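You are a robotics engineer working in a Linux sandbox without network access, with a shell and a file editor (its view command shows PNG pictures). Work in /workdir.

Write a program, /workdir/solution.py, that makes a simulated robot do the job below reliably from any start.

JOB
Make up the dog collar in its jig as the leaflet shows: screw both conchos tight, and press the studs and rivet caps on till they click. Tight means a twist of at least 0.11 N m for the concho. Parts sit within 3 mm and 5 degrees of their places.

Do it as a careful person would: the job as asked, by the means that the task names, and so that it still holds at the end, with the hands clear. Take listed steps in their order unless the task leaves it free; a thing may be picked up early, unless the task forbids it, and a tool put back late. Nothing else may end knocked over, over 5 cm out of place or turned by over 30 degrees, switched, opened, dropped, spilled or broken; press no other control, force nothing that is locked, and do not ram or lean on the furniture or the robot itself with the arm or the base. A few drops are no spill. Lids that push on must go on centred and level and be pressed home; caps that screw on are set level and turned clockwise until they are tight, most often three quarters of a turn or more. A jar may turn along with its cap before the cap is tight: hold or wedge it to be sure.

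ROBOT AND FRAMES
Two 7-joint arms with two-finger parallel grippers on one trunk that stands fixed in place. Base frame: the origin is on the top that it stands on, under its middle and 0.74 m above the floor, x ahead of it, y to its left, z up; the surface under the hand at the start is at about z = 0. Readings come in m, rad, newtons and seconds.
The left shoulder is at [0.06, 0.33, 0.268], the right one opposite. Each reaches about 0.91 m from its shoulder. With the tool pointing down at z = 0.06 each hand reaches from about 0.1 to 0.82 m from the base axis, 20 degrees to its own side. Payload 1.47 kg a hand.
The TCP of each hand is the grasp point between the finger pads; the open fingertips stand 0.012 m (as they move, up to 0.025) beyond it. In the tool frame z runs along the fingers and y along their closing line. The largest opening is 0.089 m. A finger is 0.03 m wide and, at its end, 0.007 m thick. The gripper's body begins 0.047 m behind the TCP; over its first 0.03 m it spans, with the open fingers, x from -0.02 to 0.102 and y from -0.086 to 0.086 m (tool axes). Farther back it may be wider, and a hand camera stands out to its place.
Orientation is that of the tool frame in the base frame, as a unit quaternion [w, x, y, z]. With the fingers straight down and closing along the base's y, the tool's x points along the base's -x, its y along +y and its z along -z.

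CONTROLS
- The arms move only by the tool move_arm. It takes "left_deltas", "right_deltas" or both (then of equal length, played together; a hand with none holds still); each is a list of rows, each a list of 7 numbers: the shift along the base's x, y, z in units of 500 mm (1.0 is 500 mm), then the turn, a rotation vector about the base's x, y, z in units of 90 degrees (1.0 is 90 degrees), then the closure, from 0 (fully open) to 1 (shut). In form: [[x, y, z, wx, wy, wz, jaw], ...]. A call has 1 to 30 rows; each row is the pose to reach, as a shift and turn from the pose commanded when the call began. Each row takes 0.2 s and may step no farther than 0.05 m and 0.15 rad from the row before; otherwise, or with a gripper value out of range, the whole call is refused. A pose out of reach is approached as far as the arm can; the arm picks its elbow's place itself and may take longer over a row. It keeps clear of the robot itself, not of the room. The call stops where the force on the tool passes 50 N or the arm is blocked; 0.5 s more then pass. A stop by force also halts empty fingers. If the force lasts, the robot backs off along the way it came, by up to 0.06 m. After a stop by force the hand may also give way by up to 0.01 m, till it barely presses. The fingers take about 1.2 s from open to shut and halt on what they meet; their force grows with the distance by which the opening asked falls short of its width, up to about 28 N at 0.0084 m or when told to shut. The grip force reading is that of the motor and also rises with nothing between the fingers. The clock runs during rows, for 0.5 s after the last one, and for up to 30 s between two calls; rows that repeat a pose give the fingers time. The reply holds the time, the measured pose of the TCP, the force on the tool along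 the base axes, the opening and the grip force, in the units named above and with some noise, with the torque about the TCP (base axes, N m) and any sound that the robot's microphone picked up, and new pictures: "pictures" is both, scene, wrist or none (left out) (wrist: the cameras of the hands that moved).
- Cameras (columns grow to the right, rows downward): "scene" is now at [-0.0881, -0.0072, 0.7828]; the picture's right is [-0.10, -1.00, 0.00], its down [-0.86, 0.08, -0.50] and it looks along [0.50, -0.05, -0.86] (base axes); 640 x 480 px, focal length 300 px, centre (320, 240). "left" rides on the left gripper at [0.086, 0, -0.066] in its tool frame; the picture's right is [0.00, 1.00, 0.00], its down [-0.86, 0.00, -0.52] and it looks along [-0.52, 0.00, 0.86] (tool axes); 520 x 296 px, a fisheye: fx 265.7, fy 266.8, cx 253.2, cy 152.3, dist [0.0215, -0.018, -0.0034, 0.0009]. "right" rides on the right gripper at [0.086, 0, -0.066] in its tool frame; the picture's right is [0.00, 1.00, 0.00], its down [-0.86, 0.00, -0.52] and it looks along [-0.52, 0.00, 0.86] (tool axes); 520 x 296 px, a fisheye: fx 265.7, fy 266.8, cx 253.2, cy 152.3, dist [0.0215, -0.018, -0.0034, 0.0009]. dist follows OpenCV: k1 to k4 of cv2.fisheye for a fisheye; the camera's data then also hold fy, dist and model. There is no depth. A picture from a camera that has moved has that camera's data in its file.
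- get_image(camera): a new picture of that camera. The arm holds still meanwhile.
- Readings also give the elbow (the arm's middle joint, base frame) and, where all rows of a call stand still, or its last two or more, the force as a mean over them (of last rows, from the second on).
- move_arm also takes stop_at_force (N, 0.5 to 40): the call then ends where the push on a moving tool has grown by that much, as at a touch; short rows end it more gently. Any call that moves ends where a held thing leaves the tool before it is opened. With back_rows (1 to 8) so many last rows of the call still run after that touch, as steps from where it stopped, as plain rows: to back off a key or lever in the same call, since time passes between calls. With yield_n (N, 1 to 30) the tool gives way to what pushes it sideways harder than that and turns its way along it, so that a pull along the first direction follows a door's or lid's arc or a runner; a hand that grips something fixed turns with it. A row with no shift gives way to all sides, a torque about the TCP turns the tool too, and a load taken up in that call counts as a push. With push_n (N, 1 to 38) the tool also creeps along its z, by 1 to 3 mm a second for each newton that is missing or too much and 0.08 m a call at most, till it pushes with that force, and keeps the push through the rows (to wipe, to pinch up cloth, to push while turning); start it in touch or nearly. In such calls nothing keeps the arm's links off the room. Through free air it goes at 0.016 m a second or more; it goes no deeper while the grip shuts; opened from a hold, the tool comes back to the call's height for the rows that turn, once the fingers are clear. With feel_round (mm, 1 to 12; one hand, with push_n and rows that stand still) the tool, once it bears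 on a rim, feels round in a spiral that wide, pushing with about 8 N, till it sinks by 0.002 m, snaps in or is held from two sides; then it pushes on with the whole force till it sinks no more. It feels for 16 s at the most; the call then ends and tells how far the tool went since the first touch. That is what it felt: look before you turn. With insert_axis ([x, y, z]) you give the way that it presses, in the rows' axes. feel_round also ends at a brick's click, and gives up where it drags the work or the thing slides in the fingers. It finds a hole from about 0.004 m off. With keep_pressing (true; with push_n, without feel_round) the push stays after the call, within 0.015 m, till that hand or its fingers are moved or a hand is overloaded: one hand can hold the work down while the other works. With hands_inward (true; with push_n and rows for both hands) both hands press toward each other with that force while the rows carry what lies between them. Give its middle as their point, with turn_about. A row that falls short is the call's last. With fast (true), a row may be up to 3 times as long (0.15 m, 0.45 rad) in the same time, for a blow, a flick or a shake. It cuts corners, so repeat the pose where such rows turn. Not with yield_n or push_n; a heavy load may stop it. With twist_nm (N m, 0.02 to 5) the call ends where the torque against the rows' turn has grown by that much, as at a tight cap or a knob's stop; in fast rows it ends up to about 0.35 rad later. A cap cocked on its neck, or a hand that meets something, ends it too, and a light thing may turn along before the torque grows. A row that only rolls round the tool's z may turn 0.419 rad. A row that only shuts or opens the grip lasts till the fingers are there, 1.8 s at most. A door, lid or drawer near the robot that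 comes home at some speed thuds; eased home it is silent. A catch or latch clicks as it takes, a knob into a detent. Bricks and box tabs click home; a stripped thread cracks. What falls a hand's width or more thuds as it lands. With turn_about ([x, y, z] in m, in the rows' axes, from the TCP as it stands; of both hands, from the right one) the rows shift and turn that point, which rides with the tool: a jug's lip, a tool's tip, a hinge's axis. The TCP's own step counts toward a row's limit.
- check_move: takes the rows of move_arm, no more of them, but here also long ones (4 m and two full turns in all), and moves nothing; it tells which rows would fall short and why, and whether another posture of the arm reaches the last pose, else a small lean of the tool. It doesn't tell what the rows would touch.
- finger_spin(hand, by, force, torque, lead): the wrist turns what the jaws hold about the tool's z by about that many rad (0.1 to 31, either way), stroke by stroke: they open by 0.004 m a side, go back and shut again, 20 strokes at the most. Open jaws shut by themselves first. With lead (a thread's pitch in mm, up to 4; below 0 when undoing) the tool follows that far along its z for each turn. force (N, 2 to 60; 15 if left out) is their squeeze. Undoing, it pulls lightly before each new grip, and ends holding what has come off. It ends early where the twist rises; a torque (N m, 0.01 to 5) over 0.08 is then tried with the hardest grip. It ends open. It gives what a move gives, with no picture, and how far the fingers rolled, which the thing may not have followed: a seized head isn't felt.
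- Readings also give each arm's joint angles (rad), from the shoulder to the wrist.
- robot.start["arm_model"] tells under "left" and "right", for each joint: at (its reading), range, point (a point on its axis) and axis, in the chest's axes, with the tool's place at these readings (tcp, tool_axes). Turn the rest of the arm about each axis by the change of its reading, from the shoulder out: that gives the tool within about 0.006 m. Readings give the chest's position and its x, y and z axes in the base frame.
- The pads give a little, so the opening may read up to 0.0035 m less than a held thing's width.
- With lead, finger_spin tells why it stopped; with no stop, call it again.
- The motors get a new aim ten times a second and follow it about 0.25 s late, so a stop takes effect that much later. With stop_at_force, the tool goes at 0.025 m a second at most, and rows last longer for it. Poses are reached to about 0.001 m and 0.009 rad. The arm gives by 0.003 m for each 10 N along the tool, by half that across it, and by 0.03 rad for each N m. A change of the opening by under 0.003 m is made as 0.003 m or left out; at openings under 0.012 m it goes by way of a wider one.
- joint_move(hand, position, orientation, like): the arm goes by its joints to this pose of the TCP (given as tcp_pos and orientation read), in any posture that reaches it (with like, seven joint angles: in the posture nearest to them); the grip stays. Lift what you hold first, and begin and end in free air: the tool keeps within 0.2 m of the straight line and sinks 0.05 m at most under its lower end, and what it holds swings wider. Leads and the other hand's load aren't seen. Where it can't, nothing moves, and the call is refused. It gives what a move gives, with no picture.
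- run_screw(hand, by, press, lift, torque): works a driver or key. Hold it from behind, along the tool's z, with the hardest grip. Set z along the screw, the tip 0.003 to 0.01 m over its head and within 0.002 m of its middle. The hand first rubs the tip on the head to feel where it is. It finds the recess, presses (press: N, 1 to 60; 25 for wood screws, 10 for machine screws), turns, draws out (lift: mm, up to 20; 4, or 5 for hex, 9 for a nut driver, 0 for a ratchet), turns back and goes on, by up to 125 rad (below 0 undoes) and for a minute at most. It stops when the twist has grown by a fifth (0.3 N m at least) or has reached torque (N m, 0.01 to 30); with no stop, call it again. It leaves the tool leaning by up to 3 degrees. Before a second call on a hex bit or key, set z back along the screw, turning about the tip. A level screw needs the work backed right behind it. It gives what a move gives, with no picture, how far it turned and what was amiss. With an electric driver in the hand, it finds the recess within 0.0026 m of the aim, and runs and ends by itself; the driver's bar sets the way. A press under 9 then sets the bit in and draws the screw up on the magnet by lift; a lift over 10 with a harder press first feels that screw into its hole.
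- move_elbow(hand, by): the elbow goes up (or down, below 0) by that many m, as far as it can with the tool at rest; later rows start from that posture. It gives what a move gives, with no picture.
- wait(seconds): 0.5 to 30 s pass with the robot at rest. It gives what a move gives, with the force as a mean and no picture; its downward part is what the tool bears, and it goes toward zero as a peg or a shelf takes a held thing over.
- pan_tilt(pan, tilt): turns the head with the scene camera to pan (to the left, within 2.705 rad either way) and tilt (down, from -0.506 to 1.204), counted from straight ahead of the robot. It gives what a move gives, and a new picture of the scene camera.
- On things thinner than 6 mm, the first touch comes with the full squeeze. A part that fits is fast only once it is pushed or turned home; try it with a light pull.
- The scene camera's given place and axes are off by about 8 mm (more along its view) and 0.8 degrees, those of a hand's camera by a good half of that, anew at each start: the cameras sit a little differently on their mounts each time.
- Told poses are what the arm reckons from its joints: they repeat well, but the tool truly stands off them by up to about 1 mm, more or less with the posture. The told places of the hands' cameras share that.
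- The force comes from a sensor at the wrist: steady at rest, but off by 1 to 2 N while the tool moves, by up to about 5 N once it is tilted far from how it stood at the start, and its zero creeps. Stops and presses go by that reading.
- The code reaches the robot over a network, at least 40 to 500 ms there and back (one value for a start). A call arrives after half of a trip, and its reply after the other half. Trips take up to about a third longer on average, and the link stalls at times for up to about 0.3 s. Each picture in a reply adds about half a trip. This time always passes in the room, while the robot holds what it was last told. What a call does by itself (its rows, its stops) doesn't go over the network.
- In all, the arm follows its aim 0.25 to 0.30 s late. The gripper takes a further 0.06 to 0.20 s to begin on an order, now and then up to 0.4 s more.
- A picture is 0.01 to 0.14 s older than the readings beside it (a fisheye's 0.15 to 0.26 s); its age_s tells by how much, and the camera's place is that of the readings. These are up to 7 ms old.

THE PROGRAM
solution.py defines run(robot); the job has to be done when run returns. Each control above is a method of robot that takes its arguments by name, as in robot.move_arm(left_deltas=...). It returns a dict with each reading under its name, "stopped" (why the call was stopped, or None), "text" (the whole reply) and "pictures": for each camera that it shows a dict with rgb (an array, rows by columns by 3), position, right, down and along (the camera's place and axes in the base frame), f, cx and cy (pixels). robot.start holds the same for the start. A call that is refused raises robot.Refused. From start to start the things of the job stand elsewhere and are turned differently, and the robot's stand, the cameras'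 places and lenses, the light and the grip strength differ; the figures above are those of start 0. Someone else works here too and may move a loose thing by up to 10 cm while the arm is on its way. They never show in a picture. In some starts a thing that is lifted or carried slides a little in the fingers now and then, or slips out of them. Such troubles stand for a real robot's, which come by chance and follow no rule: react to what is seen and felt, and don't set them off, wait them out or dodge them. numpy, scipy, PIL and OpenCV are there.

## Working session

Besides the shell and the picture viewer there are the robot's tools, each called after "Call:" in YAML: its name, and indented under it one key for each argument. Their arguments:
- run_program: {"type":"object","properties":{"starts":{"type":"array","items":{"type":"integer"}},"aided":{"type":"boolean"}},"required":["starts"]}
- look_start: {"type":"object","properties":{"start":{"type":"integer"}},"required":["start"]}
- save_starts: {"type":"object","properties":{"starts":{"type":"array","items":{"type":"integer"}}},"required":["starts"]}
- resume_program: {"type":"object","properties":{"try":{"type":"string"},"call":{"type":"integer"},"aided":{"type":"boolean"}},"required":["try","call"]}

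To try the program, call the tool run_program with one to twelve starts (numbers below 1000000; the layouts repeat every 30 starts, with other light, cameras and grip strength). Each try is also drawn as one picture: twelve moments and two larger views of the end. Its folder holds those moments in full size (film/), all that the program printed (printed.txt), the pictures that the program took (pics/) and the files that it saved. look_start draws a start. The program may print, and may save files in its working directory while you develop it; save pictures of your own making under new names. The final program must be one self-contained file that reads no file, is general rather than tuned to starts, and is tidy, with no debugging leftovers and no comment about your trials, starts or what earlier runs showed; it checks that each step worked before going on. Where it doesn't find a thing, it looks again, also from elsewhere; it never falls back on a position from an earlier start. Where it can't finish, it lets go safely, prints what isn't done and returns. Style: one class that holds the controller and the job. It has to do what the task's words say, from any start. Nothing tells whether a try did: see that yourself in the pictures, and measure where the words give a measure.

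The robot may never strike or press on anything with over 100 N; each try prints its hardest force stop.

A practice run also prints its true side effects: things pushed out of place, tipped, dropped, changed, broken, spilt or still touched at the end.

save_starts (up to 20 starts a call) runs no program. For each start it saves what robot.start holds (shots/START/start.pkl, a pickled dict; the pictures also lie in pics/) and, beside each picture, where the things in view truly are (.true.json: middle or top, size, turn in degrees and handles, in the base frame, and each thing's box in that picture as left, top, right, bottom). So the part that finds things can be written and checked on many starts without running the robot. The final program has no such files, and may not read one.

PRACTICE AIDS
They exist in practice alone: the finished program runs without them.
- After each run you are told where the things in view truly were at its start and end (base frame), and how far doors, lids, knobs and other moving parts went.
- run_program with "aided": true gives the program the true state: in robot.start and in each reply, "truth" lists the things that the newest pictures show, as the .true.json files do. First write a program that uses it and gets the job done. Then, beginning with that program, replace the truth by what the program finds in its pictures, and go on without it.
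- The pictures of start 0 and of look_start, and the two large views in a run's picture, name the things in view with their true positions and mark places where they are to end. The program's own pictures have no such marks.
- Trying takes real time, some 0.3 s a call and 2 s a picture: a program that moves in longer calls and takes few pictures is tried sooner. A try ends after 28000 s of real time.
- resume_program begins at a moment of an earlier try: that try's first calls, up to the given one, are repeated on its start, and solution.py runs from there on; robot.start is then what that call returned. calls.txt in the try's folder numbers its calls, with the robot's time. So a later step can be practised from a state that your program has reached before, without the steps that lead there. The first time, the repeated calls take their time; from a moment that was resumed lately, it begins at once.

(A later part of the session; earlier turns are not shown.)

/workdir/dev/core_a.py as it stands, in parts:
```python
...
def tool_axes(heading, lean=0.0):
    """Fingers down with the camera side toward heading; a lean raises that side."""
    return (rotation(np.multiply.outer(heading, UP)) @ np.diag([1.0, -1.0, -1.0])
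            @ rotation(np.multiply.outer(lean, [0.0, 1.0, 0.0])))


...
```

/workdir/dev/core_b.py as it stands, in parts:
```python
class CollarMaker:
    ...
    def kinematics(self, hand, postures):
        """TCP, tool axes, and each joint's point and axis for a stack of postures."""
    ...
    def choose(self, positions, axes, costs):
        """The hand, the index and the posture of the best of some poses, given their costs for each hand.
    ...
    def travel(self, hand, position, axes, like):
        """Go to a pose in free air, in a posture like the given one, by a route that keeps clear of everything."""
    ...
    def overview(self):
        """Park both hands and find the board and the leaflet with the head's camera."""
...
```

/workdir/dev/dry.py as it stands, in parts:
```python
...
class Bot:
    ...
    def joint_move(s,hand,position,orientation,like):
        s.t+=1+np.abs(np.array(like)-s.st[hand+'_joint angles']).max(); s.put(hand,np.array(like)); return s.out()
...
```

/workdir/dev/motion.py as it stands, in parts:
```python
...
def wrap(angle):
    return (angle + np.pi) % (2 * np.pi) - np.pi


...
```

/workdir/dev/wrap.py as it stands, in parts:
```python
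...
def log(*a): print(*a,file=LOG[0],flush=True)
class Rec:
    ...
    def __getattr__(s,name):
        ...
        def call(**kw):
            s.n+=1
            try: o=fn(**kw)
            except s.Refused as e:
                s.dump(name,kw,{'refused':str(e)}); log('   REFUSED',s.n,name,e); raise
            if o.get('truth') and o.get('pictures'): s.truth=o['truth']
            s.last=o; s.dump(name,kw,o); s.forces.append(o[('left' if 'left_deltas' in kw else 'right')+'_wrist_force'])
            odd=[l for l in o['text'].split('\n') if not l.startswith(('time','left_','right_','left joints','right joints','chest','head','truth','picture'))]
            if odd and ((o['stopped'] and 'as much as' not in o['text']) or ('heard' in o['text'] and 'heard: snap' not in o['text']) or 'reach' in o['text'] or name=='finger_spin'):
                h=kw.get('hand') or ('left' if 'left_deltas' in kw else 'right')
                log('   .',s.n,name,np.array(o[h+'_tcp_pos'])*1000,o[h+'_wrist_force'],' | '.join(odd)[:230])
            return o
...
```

View /workdir/runs/021_start127/film.png

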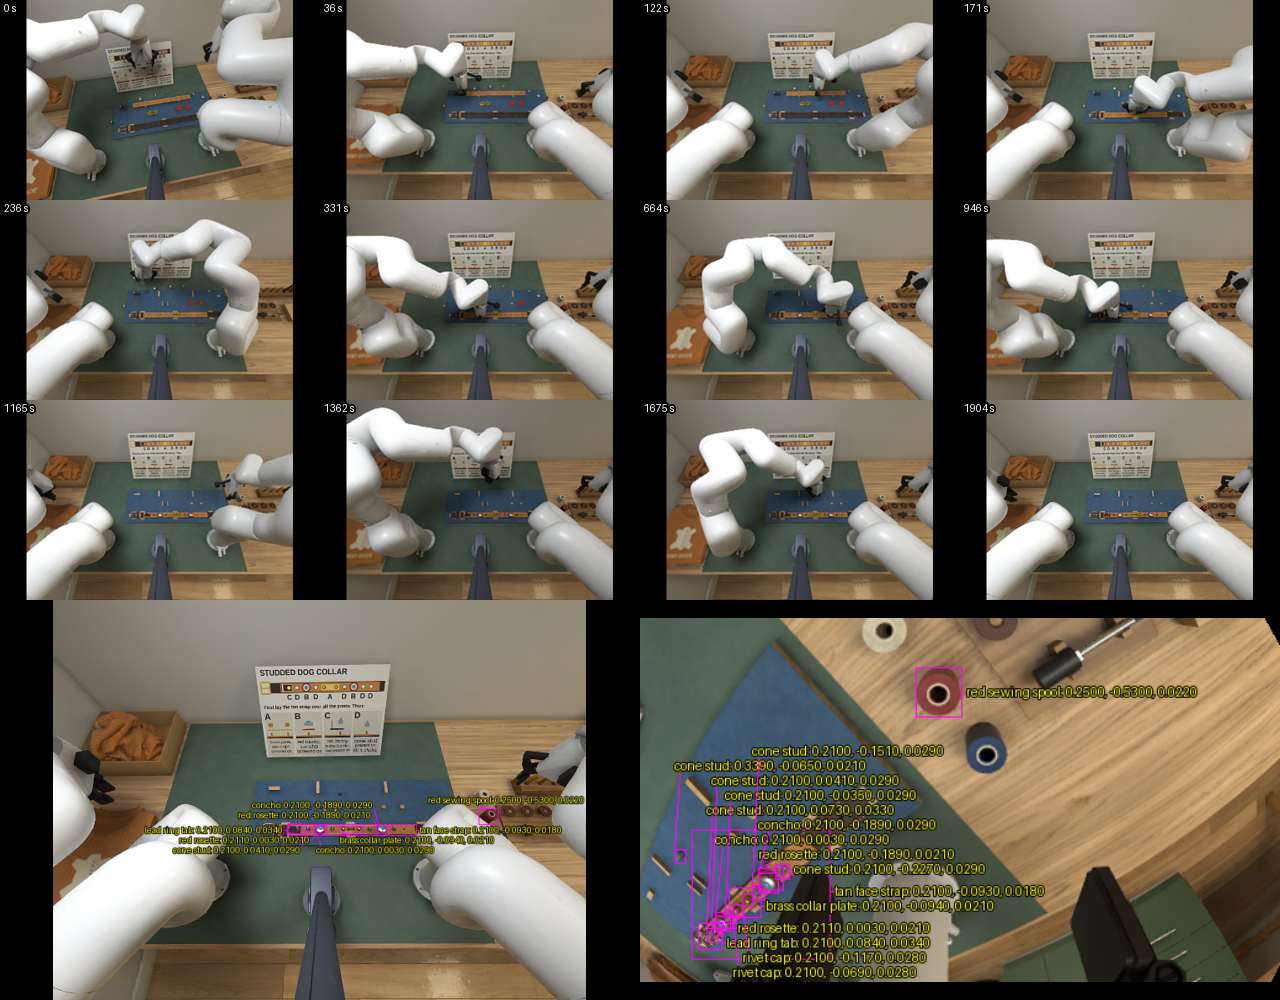

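```bash
cd /workdir/dev; cat > exp_park.py <<'E'
import re
m.overview()
def probe(hand,target,heading=None):
    p,a=m.aim; turn=np.zeros(3) if heading is None else Rotation.from_matrix(tool_axes(np.radians(heading))@a.T).as_rotvec()
    o=m.robot.check_move(**{hand+'_deltas':[[*((np.array(target)-p)/500).tolist(),*(turn/(np.pi/2)).tolist(),0.8]]})
    return ' / '.join(l for l in o['text'].split('\n') if not l.startswith(('time','left_','right_','left joints','right joints','chest','head','truth','picture')))
def go(hand,P,hd):
    P=np.array(P,float); A=tool_axes(np.radians(hd)); m.travel(hand,P,A,m.choose(P[None],A[None],{hand:0})[2])
go('right',(300,-220,100),0)
for hd in (0,90,-90,45): log('right',hd,probe('right',(210,-259,45),hd))
go('left',(250,-120,100),-90)
for q in [(-0.88,-0.82,0,2.64,0,1.32),(-1.57,-0.82,0,2.64,0,1.32),(-1.57,-0.3,0,2.3,0,1.14),(-1.57,0.0,0,2.0,0,1.14),(-1.2,0.0,0,2.0,0,1.14),(-0.88,0.0,0,2.0,0,1.14),(-0.88,-0.4,0,2.35,0,1.19),(-1.57,0.3,0,1.2,0,1.64)]:
    q=np.r_[q,0]; tcp,T,pts,_=m.kinematics('right',q[None]); x,y,z,w=Rotation.from_matrix(T[0]).as_quat().tolist()
    try: o=m.robot.joint_move(hand='right',position=(tcp[0]/1000).tolist(),orientation=[w,x,y,z],like=q.tolist())
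    except Exception as e: log('refused',q); continue
    log('PARK',np.round(o['right_joint angles'],2).tolist(),tcp[0],'elbow',pts[0,3])
    for z in (45,80,120):
        for hd in (-90,0,170):
            t=probe('left',(200,-300,z),hd); log('  ',z,hd,t[:260] if z==80 and hd==-90 else re.findall(r'would [a-z ]+|short by [\d.]+',t))
E
echo '{"bad":14,"time":3000,"exp":"/workdir/dev/exp_park.py"}' > cfg.json
python3 - <<'E'
s=open('/workdir/dev/wrap.py').read()
s=s.replace("""            if o.get('truth') and o.get('pictures'): s.truth=o['truth']
            s.last=o""","""            if name=='check_move': s.n-=1; return o
            if o.get('truth') and o.get('pictures'): s.truth=o['truth']
            s.last=o""")
open('/workdir/dev/wrap.py','w').write(s)
E
```

```text
(no output)
```

Call:
run_program:
  starts: [127]
  aided: true

```text
start 127: the program ran to its end; ended at 36 s after 92 calls; force stops 0; side effects: none; picture: runs/022_start127/film.png
truly, at the start (base frame, m): tan face strap middle [0.363, -0.105, 0.024], turned -90.0 degrees; brass collar plate middle [0.288, -0.03, 0.022], turned -90.0 degrees; red rosette middle [0.288, -0.205, 0.023], turned -90.0 degrees; red rosette middle [0.288, -0.265, 0.023], turned -90.0 degrees; lead ring tab middle [0.361, 0.157, 0.036], turned -90.0 degrees; rivet cap middle [0.405, 0.152, 0.006], turned 18.0 degrees; rivet cap middle [0.46, -0.213, 0.006], turned 75.0 degrees; concho middle [0.423, 0.042, 0.007], turned -137.0 degrees; concho middle [0.351, -0.392, 0.019], turned 37.0 degrees; cone stud middle [0.277, 0.241, 0.007], turned 159.0 degrees; cone stud middle [0.437, -0.159, 0.007], turned 39.0 degrees; cone stud middle [0.429, -0.069, 0.007], turned 159.0 degrees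; cone stud middle [0.248, -0.452, 0.007], turned -179.0 degrees; cone stud middle [0.337, -0.453, 0.009], turned -97.0 degrees; cone stud middle [0.38, -0.334, 0.019], turned -155.0 degrees; collar leaflet middle [0.586, -0.009, 0.133], turned -89.0 degrees
truly, at the end (base frame, m): tan face strap middle [0.363, -0.105, 0.024], turned -90.0 degrees; brass collar plate middle [0.288, -0.03, 0.022], turned -90.0 degrees; red rosette middle [0.288, -0.205, 0.023], turned -90.0 degrees; red rosette middle [0.288, -0.265, 0.023], turned -90.0 degrees; lead ring tab middle [0.361, 0.157, 0.036], turned -90.0 degrees; rivet cap middle [0.405, 0.152, 0.006], turned 18.0 degrees; rivet cap middle [0.46, -0.213, 0.006], turned 75.0 degrees; concho middle [0.423, 0.042, 0.007], turned -137.0 degrees; concho middle [0.351, -0.392, 0.019], turned 37.0 degrees; cone stud middle [0.277, 0.241, 0.007], turned 159.0 degrees; cone stud middle [0.437, -0.159, 0.007], turned 39.0 degrees; cone stud middle [0.429, -0.069, 0.007], turned 159.0 degrees; cone stud middle [0.248, -0.452, 0.007], turned -179.0 degrees; cone stud middle [0.337, -0.453, 0.009], turned -97.0 degrees; cone stud middle [0.38, -0.334, 0.019], turned -155.0 degrees; collar strap middle [0.21, -0.102, 0.02], turned -90.0 degrees
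```

```bash
cd /workdir; cut -c1-330 runs/022_start127/log.txt
```

```text
right 0 right hand would fall short: row 1 (row 1: joint 4 at its end (1 is at the shoulder); short by 0.008 m and 0.0 rad; another posture of the arm reaches the last pose)
right 90 right hand would fall short: row 1 (row 1: joint 2, 4 at its end (1 is at the shoulder); short by 0.005 m and 0.07 rad; another posture of the arm reaches the last pose)
right -90 right hand would fall short: row 1 (row 1: joint 2, 4 at its end (1 is at the shoulder); short by 0.005 m and 0.07 rad; another posture of the arm reaches the last pose)
right 45 right hand would fall short: row 1 (row 1: joint 4 at its end (1 is at the shoulder); short by 0.007 m and 0.052 rad; another posture of the arm reaches the last pose)
PARK [-0.85, -0.82, -0.02, 2.64, -0.02, 1.32, 0.01] [ 218.9 -521.7  250.4] elbow [ -53.4 -192.4  506.4]
   45 -90 ['would fall short', 'would meet the other arm', 'short by 0.059']
   45 0 ['would fall short', 'would meet the other arm', 'short by 0.059']
   45 170 ['would fall short', 'would meet the robot', 'short by 0.062']
   80 -90 left hand would fall short: row 1 (row 1: the arm would meet the other arm; short by 0.071 m and 0.0 rad; no clear posture reaches the last pose from here; it does with the tool turned by [-0.192, 0.192, 0.0] rad about the base axes)
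   80 0 ['would fall short', 'would meet the other arm', 'short by 0.054']
   80 170 ['would fall short', 'would meet the robot', 'short by 0.053']
   120 -90 ['would fall short', 'would meet the other arm', 'short by 0.072']
   120 0 ['would fall short', 'would meet the other arm', 'short by 0.055']
   120 170 ['would fall short', 'would meet the other arm', 'short by 0.066']
PARK [-1.58, -0.82, 0.01, 2.64, 0.01, 1.32, -0.01] [  60.5 -578.9  250.4] elbow [  60.1 -151.5  506.4]
   45 -90 ['would fall short', 'would meet the other arm', 'short by 0.091']
   45 0 ['would fall short', 'would meet the other arm', 'short by 0.093']
   45 170 ['would fall short', 'would meet the other arm', 'short by 0.089']
   80 -90 left hand would fall short: row 1 (row 1: the arm would meet the other arm; short by 0.088 m and 0.0 rad; no clear posture reaches the last pose from here; it does with the tool turned by [-0.192, 0.192, 0.0] rad about the base axes)
   80 0 ['would fall short', 'would meet the other arm', 'short by 0.09']
   80 170 ['would fall short', 'would meet the other arm', 'short by 0.086']
   120 -90 ['would fall short', 'would meet the other arm', 'short by 0.09']
   120 0 ['would fall short', 'would meet the other arm', 'short by 0.09']
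   120 170 ['would fall short', 'would meet the other arm', 'short by 0.087']
PARK [-1.55, -0.3, -0.02, 2.3, -0.0, 1.14, 0.0] [  60.6 -713.5  244.8] elbow [  60.2 -293.5  563.6]
   45 -90 ['would fall short', 'would meet the other arm', 'short by 0.055']
   45 0 ['would fall short', 'would meet the other arm', 'short by 0.055']
   45 170 ['would fall short', 'would meet the robot', 'short by 0.062']
   80 -90 left hand would fall short: row 1 (row 1: the arm would meet the other arm; short by 0.054 m and 0.0 rad; no clear posture reaches the last pose from here; it does with the tool turned by [-0.192, 0.192, 0.0] rad about the base axes)
   80 0 ['would fall short', 'would meet the other arm', 'short by 0.056']
   80 170 ['would fall short', 'would meet the other arm', 'short by 0.054']
   120 -90 ['would fall short', 'would meet the other arm', 'short by 0.057']
   120 0 ['would fall short', 'would meet the other arm', 'short by 0.063']
   120 170 ['would fall short', 'would meet the other arm', 'short by 0.056']
PARK [-1.53, 0.0, -0.04, 2.0, 0.0, 1.14, 0.0] [  60.7 -802.5  242.4] elbow [  60.3 -382.5  561.1]
   45 -90 ['would fall short', 'would meet the other arm', 'short by 0.04']
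   45 0 ['would fall short', 'would meet the other arm', 'short by 0.039']
   45 170 ['would fall short', 'would meet the robot', 'short by 0.062']
   80 -90 left hand would fall short: row 1 (row 1: the arm would meet the other arm; short by 0.038 m and 0.0 rad; no clear posture reaches the last pose from here; it does with the tool turned by [-0.192, 0.192, 0.0] rad about the base axes)
   80 0 ['would fall short', 'would meet the other arm', 'short by 0.053']
   80 170 ['would fall short', 'would meet the robot', 'short by 0.053']
   120 -90 ['would fall short', 'would meet the other arm', 'short by 0.043']
   120 0 ['would fall short', 'would meet the other arm', 'short by 0.055']
   120 170 ['would fall short', 'would meet the other arm', 'short by 0.053']
PARK [-1.31, 0.0, 0.11, 2.0, 0.0, 1.14, 0.0] [ 231.5 -770.3  242.4] elbow [  79.3 -378.9  561.1]
   45 -90 ['would fall short', 'would meet the other arm', 'short by 0.058']
   45 0 ['would fall short', 'would meet the other arm', 'short by 0.057']
   45 170 ['would fall short', 'would meet the robot', 'short by 0.062']
   80 -90 left hand would fall short: row 1 (row 1: the arm would meet the other arm; short by 0.056 m and 0.0 rad; no clear posture reaches the last pose from here; it does with the tool turned by [-0.524, 0.0, 0.0] rad about the base axes)
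   80 0 ['would fall short', 'would meet the other arm', 'short by 0.07']
   80 170 ['would fall short', 'would meet the other arm', 'short by 0.055']
   120 -90 ['would fall short', 'would meet the other arm', 'short by 0.06']
   120 0 ['would fall short', 'would meet the other arm', 'short by 0.072']
   120 170 ['would fall short', 'would meet the other arm', 'short by 0.055']
PARK [-1.12, 0.0, 0.24, 2.0, -0.0, 1.14, 0.0] [ 361.4 -694.1  242.4] elbow [  93.7 -370.4  561.1]
   45 -90 ['would fall short', 'would meet the other arm', 'short by 0.064']
   45 0 ['would fall short', 'would meet the other arm', 'short by 0.063']
   45 170 ['would fall short', 'would meet the other arm', 'short by 0.064']
   80 -90 left hand would fall short: row 1 (row 1: the arm would meet the other arm; short by 0.065 m and 0.0 rad; no clear posture reaches the last pose from here; it does with the tool turned by [0.0, 0.262, 0.0] rad about the base axes)
   80 0 ['would fall short', 'would meet the other arm', 'short by 0.076']
   80 170 ['would fall short', 'would meet the other arm', 'short by 0.062']
   120 -90 ['would fall short', 'would meet the other arm', 'short by 0.068']
   120 0 ['would fall short', 'would meet the other arm', 'short by 0.078']
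   120 170 ['would fall short', 'would meet the other arm', 'short by 0.067']
PARK [-0.88, -0.4, 0.0, 2.35, 0.0, 1.19, 0.0] [ 288.1 -605.4  257. ] elbow [  18.4 -279.2  558.5]
   45 -90 ['would fall short', 'would meet the other arm', 'short by 0.059']
   45 0 ['would fall short', 'would meet the other arm', 'short by 0.059']
   45 170 ['would fall short', 'would meet the robot', 'short by 0.062']
   80 -90 left hand would fall short: row 1 (row 1: the arm would meet the other arm; short by 0.071 m and 0.0 rad; no clear posture reaches the last pose from here; it does with the tool turned by [-0.192, 0.192, 0.0] rad about the base axes)
   80 0 ['would fall short', 'would meet the other arm', 'short by 0.058']
   80 170 ['would fall short', 'would meet the robot', 'short by 0.053']
   120 -90 ['would fall short', 'would meet the other arm', 'short by 0.073']
   120 0 ['would fall short', 'would meet the other arm', 'short by 0.057']
   120 170 ['would fall short', 'would meet the other arm', 'short by 0.067']
PARK [-1.53, 0.3, -0.05, 1.21, 0.02, 1.63, -0.01] [  60.7 -879.2  387.3] elbow [  60.3 -466.7  532.5]
   45 -90 ['would fall short', 'would meet the other arm', 'short by 0.043']
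   45 0 ['would fall short', 'would meet the other arm', 'short by 0.042']
   45 170 ['would fall short', 'would meet the robot', 'short by 0.062']
   80 -90 left hand would fall short: row 1 (row 1: the arm would meet the other arm; short by 0.041 m and 0.0 rad; no clear posture reaches the last pose from here; it does with the tool turned by [-0.192, 0.192, 0.0] rad about the base axes)
   80 0 ['would fall short', 'would meet the other arm', 'short by 0.057']
   80 170 ['would fall short', 'would meet the robot', 'short by 0.053']
   120 -90 ['would fall short', 'would meet the other arm', 'short by 0.046']
   120 0 ['would fall short', 'would meet the other arm', 'short by 0.057']
   120 170 ['would fall short', 'would meet the other arm', 'short by 0.052']
END 16 18.0 2.430394467
```

```bash
cd /workdir/dev; python3 - <<'E'
s=open('exp_park.py').read()
s=s[:s.index("go('right'")]+'''
for pan in (-2.0,2.0): m.robot.pan_tilt(pan=pan,tilt=0.6)
m.robot.pan_tilt(pan=0,tilt=1.1)
go('left',(250,-120,100),-90)
for q in [(-1.57,0,0,2,0,1.14),(-1.9,0,0,2,0,1.14),(-1.9,-0.3,0,2.1,0,1.34),(-2.2,0,0,2,0,1.14),(-2.2,-0.3,0,2.1,0,1.34),(-2.5,0,0,2,0,1.14)]:
    q=np.r_[q,0]; tcp,T,pts,_=m.kinematics('right',q[None]); x,y,z,w=Rotation.from_matrix(T[0]).as_quat().tolist()
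    try: o=m.robot.joint_move(hand='right',position=(tcp[0]/1000).tolist(),orientation=[w,x,y,z],like=q.tolist())
    except Exception as e: log('refused',q); continue
    log('PARK',np.round(o['right_joint angles'],2).tolist(),tcp[0],'elbow',pts[0,3])
    for P in ((150,-300),(200,-330),(240,-370)):
      out=[]
      for z in (45,80,120):
        for hd in (-90,0):
            t=probe('left',(*P,z),hd); out.append(''.join(re.findall(r'meet the (.)|arm is (.)|(j)oint|$',t)[0])+(re.findall(r'short by ([\\d.]+)',t)+['0'])[0])
      log('  ',P,*out)
m.robot.pan_tilt(pan=-1.8,tilt=0.7)
'''
open('exp_park.py','w').write(s)
E
```

```text
(no output)
```

Call:
run_program:
  starts: [127]

```text
start 127: the program ran to its end; ended at 40 s after 124 calls; force stops 0; side effects: none; picture: runs/023_start127/film.png
truly, at the start (base frame, m): tan face strap middle [0.363, -0.105, 0.024], turned -90.0 degrees; brass collar plate middle [0.288, -0.03, 0.022], turned -90.0 degrees; red rosette middle [0.288, -0.205, 0.023], turned -90.0 degrees; red rosette middle [0.288, -0.265, 0.023], turned -90.0 degrees; lead ring tab middle [0.361, 0.157, 0.036], turned -90.0 degrees; rivet cap middle [0.405, 0.152, 0.006], turned 18.0 degrees; rivet cap middle [0.46, -0.213, 0.006], turned 75.0 degrees; concho middle [0.423, 0.042, 0.007], turned -137.0 degrees; concho middle [0.351, -0.392, 0.019], turned 37.0 degrees; cone stud middle [0.277, 0.241, 0.007], turned 159.0 degrees; cone stud middle [0.437, -0.159, 0.007], turned 39.0 degrees; cone stud middle [0.429, -0.069, 0.007], turned 159.0 degrees; cone stud middle [0.248, -0.452, 0.007], turned -179.0 degrees; cone stud middle [0.337, -0.453, 0.009], turned -97.0 degrees; cone stud middle [0.38, -0.334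, 0.019], turned -155.0 degrees; collar leaflet middle [0.586, -0.009, 0.133], turned -89.0 degrees
truly, at the end (base frame, m): tan face strap middle [0.363, -0.105, 0.024], turned -90.0 degrees; brass collar plate middle [0.288, -0.03, 0.022], turned -90.0 degrees; red rosette middle [0.288, -0.205, 0.023], turned -90.0 degrees; red rosette middle [0.288, -0.265, 0.023], turned -90.0 degrees; lead ring tab middle [0.361, 0.157, 0.036], turned -90.0 degrees; rivet cap middle [0.405, 0.152, 0.006], turned 18.0 degrees; rivet cap middle [0.46, -0.213, 0.006], turned 75.0 degrees; concho middle [0.423, 0.042, 0.007], turned -137.0 degrees; concho middle [0.351, -0.392, 0.019], turned 37.0 degrees; cone stud middle [0.277, 0.241, 0.007], turned 159.0 degrees; cone stud middle [0.437, -0.159, 0.007], turned 39.0 degrees; cone stud middle [0.429, -0.069, 0.007], turned 159.0 degrees; cone stud middle [0.248, -0.452, 0.007], turned -179.0 degrees; cone stud middle [0.337, -0.453, 0.009], turned -97.0 degrees; cone stud middle [0.38, -0.334, 0.019], turned -155.0 degrees; collar strap middle [0.21, -0.102, 0.02], turned -90.0 degrees
```

```bash
cd /workdir; cut -c1-330 runs/023_start127/log.txt; ls runs/023_start127/pics/*.png; dev/py - <<'E'
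import cv2,glob,numpy as np
fs=sorted(glob.glob('/workdir/runs/023_start127/pics/*scene.png'))
cv2.imwrite('/workdir/dev/out.png',np.vstack([np.hstack([cv2.imread(f) for f in fs[-4:-2]]),np.hstack([cv2.imread(f) for f in fs[-2:]])]))
E
```

```text
PARK [-1.52, 0.0, -0.05, 1.99, 0.0, 1.15, 0.0] [  60.7 -802.5  242.4] elbow [  60.3 -382.5  561.1]
   (150, -300) o0.064 o0.073 o0.07 o0.078 o0.072 o0.078
   (200, -330) o0.065 o0.068 o0.064 o0.08 o0.069 o0.081
   (240, -370) o0.032 o0.03 o0.079 o0.037 o0.081 o0.063
PARK [-1.65, 0.0, -0.24, 2.0, -0.0, 1.14, 0.0] [ -92.5 -777.1  242.4] elbow [  43.2 -379.7  561.1]
   (150, -300) o0.059 o0.065 o0.066 o0.072 o0.069 o0.072
   (200, -330) o0.06 o0.06 o0.058 o0.075 o0.064 o0.076
   (240, -370) o0.032 o0.031 o0.072 o0.031 o0.075 o0.056
PARK [-1.95, -0.3, 0.04, 2.1, 0.01, 1.34, -0.01] [ -66.1 -700.   314.5] elbow [  72.  -295.5  563.6]
   (150, -300) o0.076 o0.076 o0.081 o0.081 o0.081 o0.082
   (200, -330) o0.065 o0.065 o0.076 o0.075 o0.077 o0.076
   (240, -370) o0.021 o0.016 o0.042 o0.023 o0.052 o0.03
PARK [-2.04, 0.0, -0.16, 2.0, -0.0, 1.14, 0.0] [-217.8 -712.   242.4] elbow [  29.3 -372.4  561.1]
   (150, -300) r0.049 r0.055 r0.045 r0.046 o0.047 o0.04
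   (200, -330) r0.042 o0.014 r0.041 o0.023 o0.037 o0.03
   (240, -370) 0 0 0 0 s0.008 o0.015
PARK [-2.12, -0.3, -0.06, 2.1, -0.02, 1.34, 0.02] [-169.9 -646.2  314.5] elbow [  81.7 -300.5  563.6]
   (150, -300) o0.064 o0.063 o0.07 o0.07 o0.07 o0.071
   (200, -330) o0.056 o0.055 o0.068 o0.067 o0.069 o0.069
   (240, -370) 0 0 o0.021 o0.023 o0.031 o0.03
PARK [-2.36, 0.0, -0.14, 2.0, 0.01, 1.15, -0.0] [-318.3 -612.8  242.4] elbow [  18.1 -361.4  561.1]
   (150, -300) r0.049 r0.055 r0.045 r0.046 o0.045 o0.03
   (200, -330) r0.042 0 r0.041 0 o0.038 o0.007
   (240, -370) 0 0 0 0 s0.006 s0.006
END 16 20.9 2.180203666
runs/023_start127/pics/000_left.png
runs/023_start127/pics/000_right.png
runs/023_start127/pics/000_scene.png
runs/023_start127/pics/006_scene.png
runs/023_start127/pics/007_scene.png
runs/023_start127/pics/008_scene.png
runs/023_start127/pics/009_scene.png
runs/023_start127/pics/128_scene.png
```

View /workdir/dev/out.png

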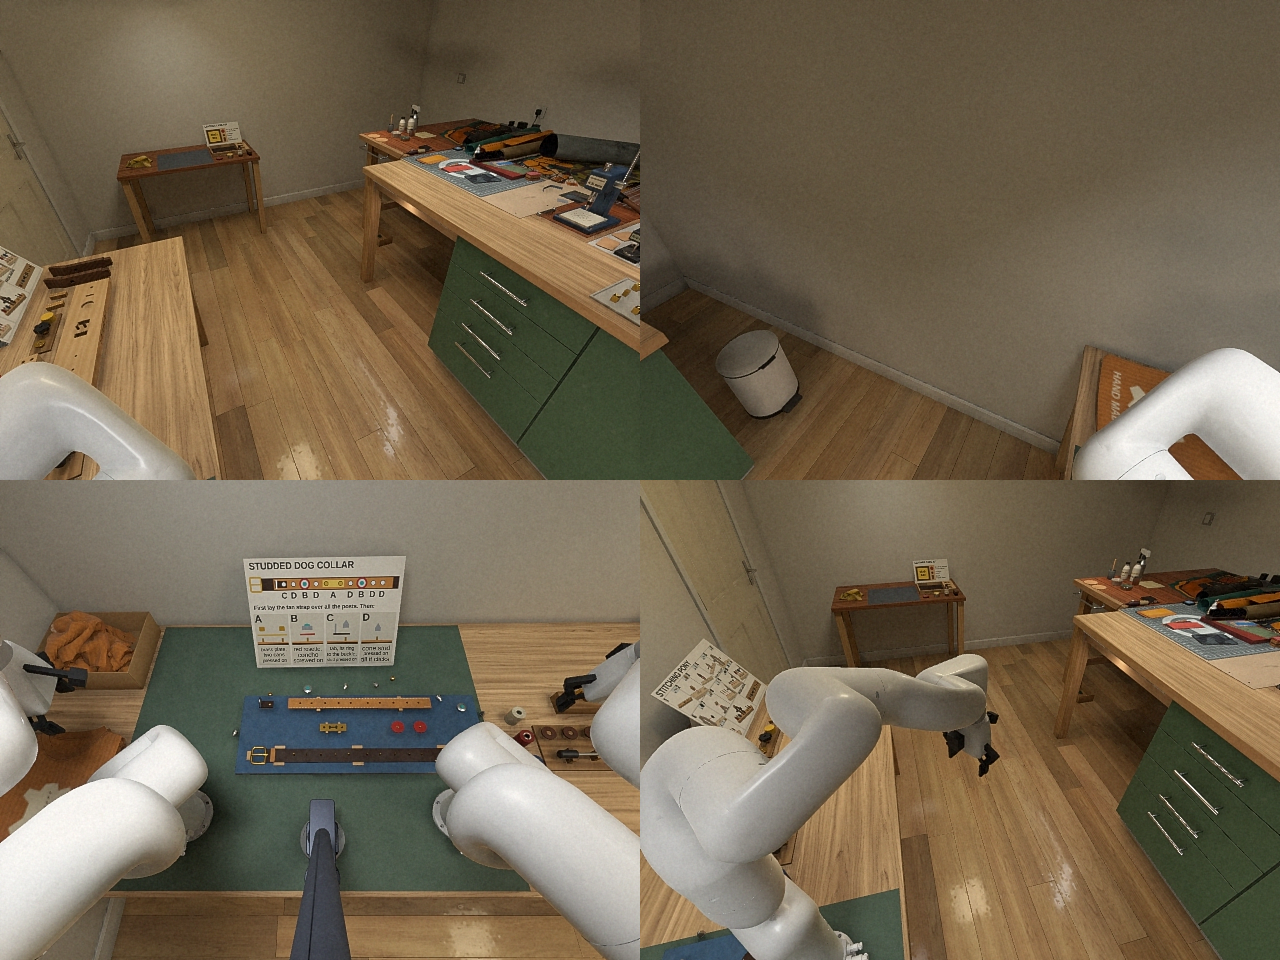

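```bash
cd /workdir; cat dev/cfg.json; wc -l dev/core_a.py dev/core_b.py dev/core.py; cat solution.py; ls runs | tail -5; cat dev/wrap.py
```

```text
{"bad":14,"time":3000,"exp":"/workdir/dev/exp_park.py"}
   599 dev/core_a.py
   965 dev/core_b.py
  1564 dev/core.py
  3128 total
import sys; sys.path.insert(0,'/workdir/dev')
from wrap import run
021_start139
021_start147
021_start152
022_start127
023_start127
"""dev only: runs core with a recorder, a log and saved states"""
import sys,os,pickle,time,traceback,shutil,json
import numpy as np, core
from core import *
np.set_printoptions(precision=1,suppress=True,linewidth=220)
KIND={'rivet cap':'cap','concho':'concho','cone stud':'stud'}
LOG=[None]; BAD=[0]
def log(*a): print(*a,file=LOG[0],flush=True)
class Rec:
    def __init__(s,r,n=0):
        s._r=r; s.start=r.start; s.Refused=r.Refused; s.f=open('rec.pkl','wb'); s.n=n; s.truth=r.start.get('truth') or []; s.last=r.start; s.forces=[]
        s.dump('start',{},r.start)
    def dump(s,name,kw,o):
        o=dict(o)
        if 'pictures' in o: o['pictures']={c:{k:v for k,v in p.items() if k!='rgb'} for c,p in o['pictures'].items()}
        pickle.dump((s.n,name,kw,o),s.f); s.f.flush()
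    def __getattr__(s,name):
        fn=getattr(s._r,name)
        def call(**kw):
            s.n+=1
            try: o=fn(**kw)
            except s.Refused as e:
                s.dump(name,kw,{'refused':str(e)}); log('   REFUSED',s.n,name,e); raise
            if name=='check_move': s.n-=1; return o
            if o.get('truth') and o.get('pictures'): s.truth=o['truth']
            s.last=o; s.dump(name,kw,o); s.forces.append(o[('left' if 'left_deltas' in kw else 'right')+'_wrist_force'])
            odd=[l for l in o['text'].split('\n') if not l.startswith(('time','left_','right_','left joints','right joints','chest','head','truth','picture'))]
            if odd and ((o['stopped'] and 'as much as' not in o['text']) or ('heard' in o['text'] and 'heard: snap' not in o['text']) or 'reach' in o['text'] or name=='finger_spin'):
                h=kw.get('hand') or ('left' if 'left_deltas' in kw else 'right')
                log('   .',s.n,name,np.array(o[h+'_tcp_pos'])*1000,o[h+'_wrist_force'],' | '.join(odd)[:230])
            return o
        return call
def show(x):
    if hasattr(x,'axis') and hasattr(x,'centre') and hasattr(x,'kind'):
        return f'<{x.kind} {x.centre} tilt {np.degrees(np.arccos(np.clip(x.axis[2],-1,1))):.0f} az {np.degrees(np.arctan2(x.axis[1],x.axis[0])):.0f} q {getattr(x,"quality",0):.2f} d {getattr(x,"doubt",0):.2f}>'
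    return getattr(x,'name','')
def pose6(p): return f'{p[:3]} {np.degrees(p[3:])}'
class Dev(CollarMaker):
    resumed=False
    def truth_of(s,thing):
        T=s.robot.truth
        if hasattr(thing,'kind'): c=thing.centre; T=[t for t in T if t['name'] in KIND]
        else: c=thing.pose[:3]; T=[t for t in T if thing.name in t['name']]
        if not T: return ''
        t=min(T,key=lambda t:apart(np.array(t['centre'])*1000,c))
        return f"TRUE {KIND.get(t['name'],'')} {np.array(t['centre'])*1000} tilt {t['tilt']} yaw {t['yaw']} err {c-np.array(t['centre'])*1000}"
    def persist(s,step,*things,goes=6):
        if s.resumed and (not things or things[0].done): return True
        if things and CFG.get('only') and things[0].name not in CFG['only']: return True
        def st(*a):
            with open(f'state_{s.robot.n:04d}.pkl','wb') as f: pickle.dump({k:v for k,v in s.__dict__.items() if k not in('robot','state','faults')},f)
            log(f'== {s.robot.n} t={s.state["time"]:.0f} cpu={time.process_time():.0f}',step.__name__,*map(show,a))
            if s.state['time']>CFG.get('time',2600) or BAD[0]>CFG.get('bad',10): log('!! DEV ABORT'); print('DEV ABORT'); raise SystemExit
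            try: return step(*a)
            except s.faults as e:
                BAD[0]+=1
                log('!! SETBACK',s.robot.n,*[f.name for f in traceback.extract_tb(e.__traceback__)][1:],e); raise
        r=super().persist(st,*things,goes=goes)
        if not r: log('!! GAVE UP',*map(show,things))
        if things and things[0].name==CFG.get('until'): raise SystemExit
        return r
    def survey(s):
        r=super().survey(); log(' board',pose6(s.board),'leaflet',pose6(s.leaflet),'mounts',*[np.r_[m[:3],np.degrees(m[3:])] for m in s.mounts.values()])
        for p in s.parts+s.spools: log('  ',show(p))
        return r
    def examine(s,part):
        p=super().examine(part); log(' examined',s.robot.n,show(p),s.truth_of(p)); return p
    def find_flat(s,f):
        r=super().find_flat(f); log(' found',s.robot.n,f.name,pose6(f.pose),s.truth_of(f),'seat',s.on_board(f.seat)[:3]); return r
    def register(s,v):
        b=s.board.copy(); super().register(v); log(' register',s.robot.n,pose6(s.board),'change',pose6(s.board-b))
    def close_on(s,p,a,w):
        try: super().close_on(p,a,w)
        finally: log(' closed',s.robot.n,s.hand,'aim',p,'at',s.pose()[0],'x',np.round(a[:,0],2).tolist(),f'width {s.width():.1f} for {w:.1f}')
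    def feel_onto(s,p,a,above,entered):
        n=s.robot.n; r=super().feel_onto(p,a,above,entered); log(' felt',s.robot.n,r,'calls',s.robot.n-n,'aim',p,'at',s.pose()[0],f'entered<{entered:.1f}','grip',s.grip and s.grip.centre); return r
    def gauge(s,e):
        h=super().gauge(e); log(' gauged',s.robot.n,f'{h-e[2]:.1f}'); return h
    def nudge(s,p):
        log(' NUDGE',s.robot.n,show(p)); super().nudge(p); log(' nudged',s.robot.n,s.pose()[0],show(p))
    def let_go(s):
        g=s.grip; p,a=s.pose(); super().let_go(); log(' let go',s.robot.n,'at',p,f'lean {np.degrees(np.arcsin(a[2,0])):.0f}',show(g.thing),'F',s.state[s.hand+'_wrist_force'])
    def take_part(s,part,post):
        super().take_part(part,post); g=s.grip; log(' holds',g.centre,np.round(g.axis,2).tolist(),'direct',g.direct,f'margin {g.margin}')
    def press(s,post):
        c=s.clicked; s.robot.forces=[]; r=super().press(post); log(' pressed',s.robot.n,r,'covered',post.covered,'early'*c,*[np.array(f) for f in s.robot.forces if f[2]>3]); return r
CFG=json.load(open('/workdir/dev/cfg.json'))
def spy(name):
    f=getattr(core,name)
    def g(*a,**k):
        r=f(*a,**k); 
        if name=='fit_drawings': log('    fit',*[m.tone for m in a[0]],len(a[1]),f'q {r[1]:.2f}','moved',pose6(r[0]-a[2]))
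        if name=='fit_mount': log(f'    mount q {r[2]:.2f}',pose6(r[1]))
        return r
    setattr(core,name,g)
def run(robot):
    LOG[0]=open('log.txt','w'); shutil.copy('/workdir/dev/core.py','core_used.txt'); spy('fit_drawings'); spy('fit_mount')
    if CFG.get('state'):
        m=Dev.__new__(Dev); m.__dict__.update(pickle.load(open(CFG['state'],'rb'))); m.__dict__.setdefault('barred',[]); m.robot=Rec(robot,int(CFG['state'][-8:-4])); m.state=robot.start; m.resumed=True; m.faults=(RuntimeError,robot.Refused)
    else: m=Dev(Rec(robot))
    try: exec(open(CFG['exp']).read(),dict(globals(),m=m)) if CFG.get('exp') else m.run()
    except SystemExit: pass
    except Exception: log(traceback.format_exc()); print(traceback.format_exc()[-600:])
    log('END',m.robot.n,m.state['time'],time.process_time())
```

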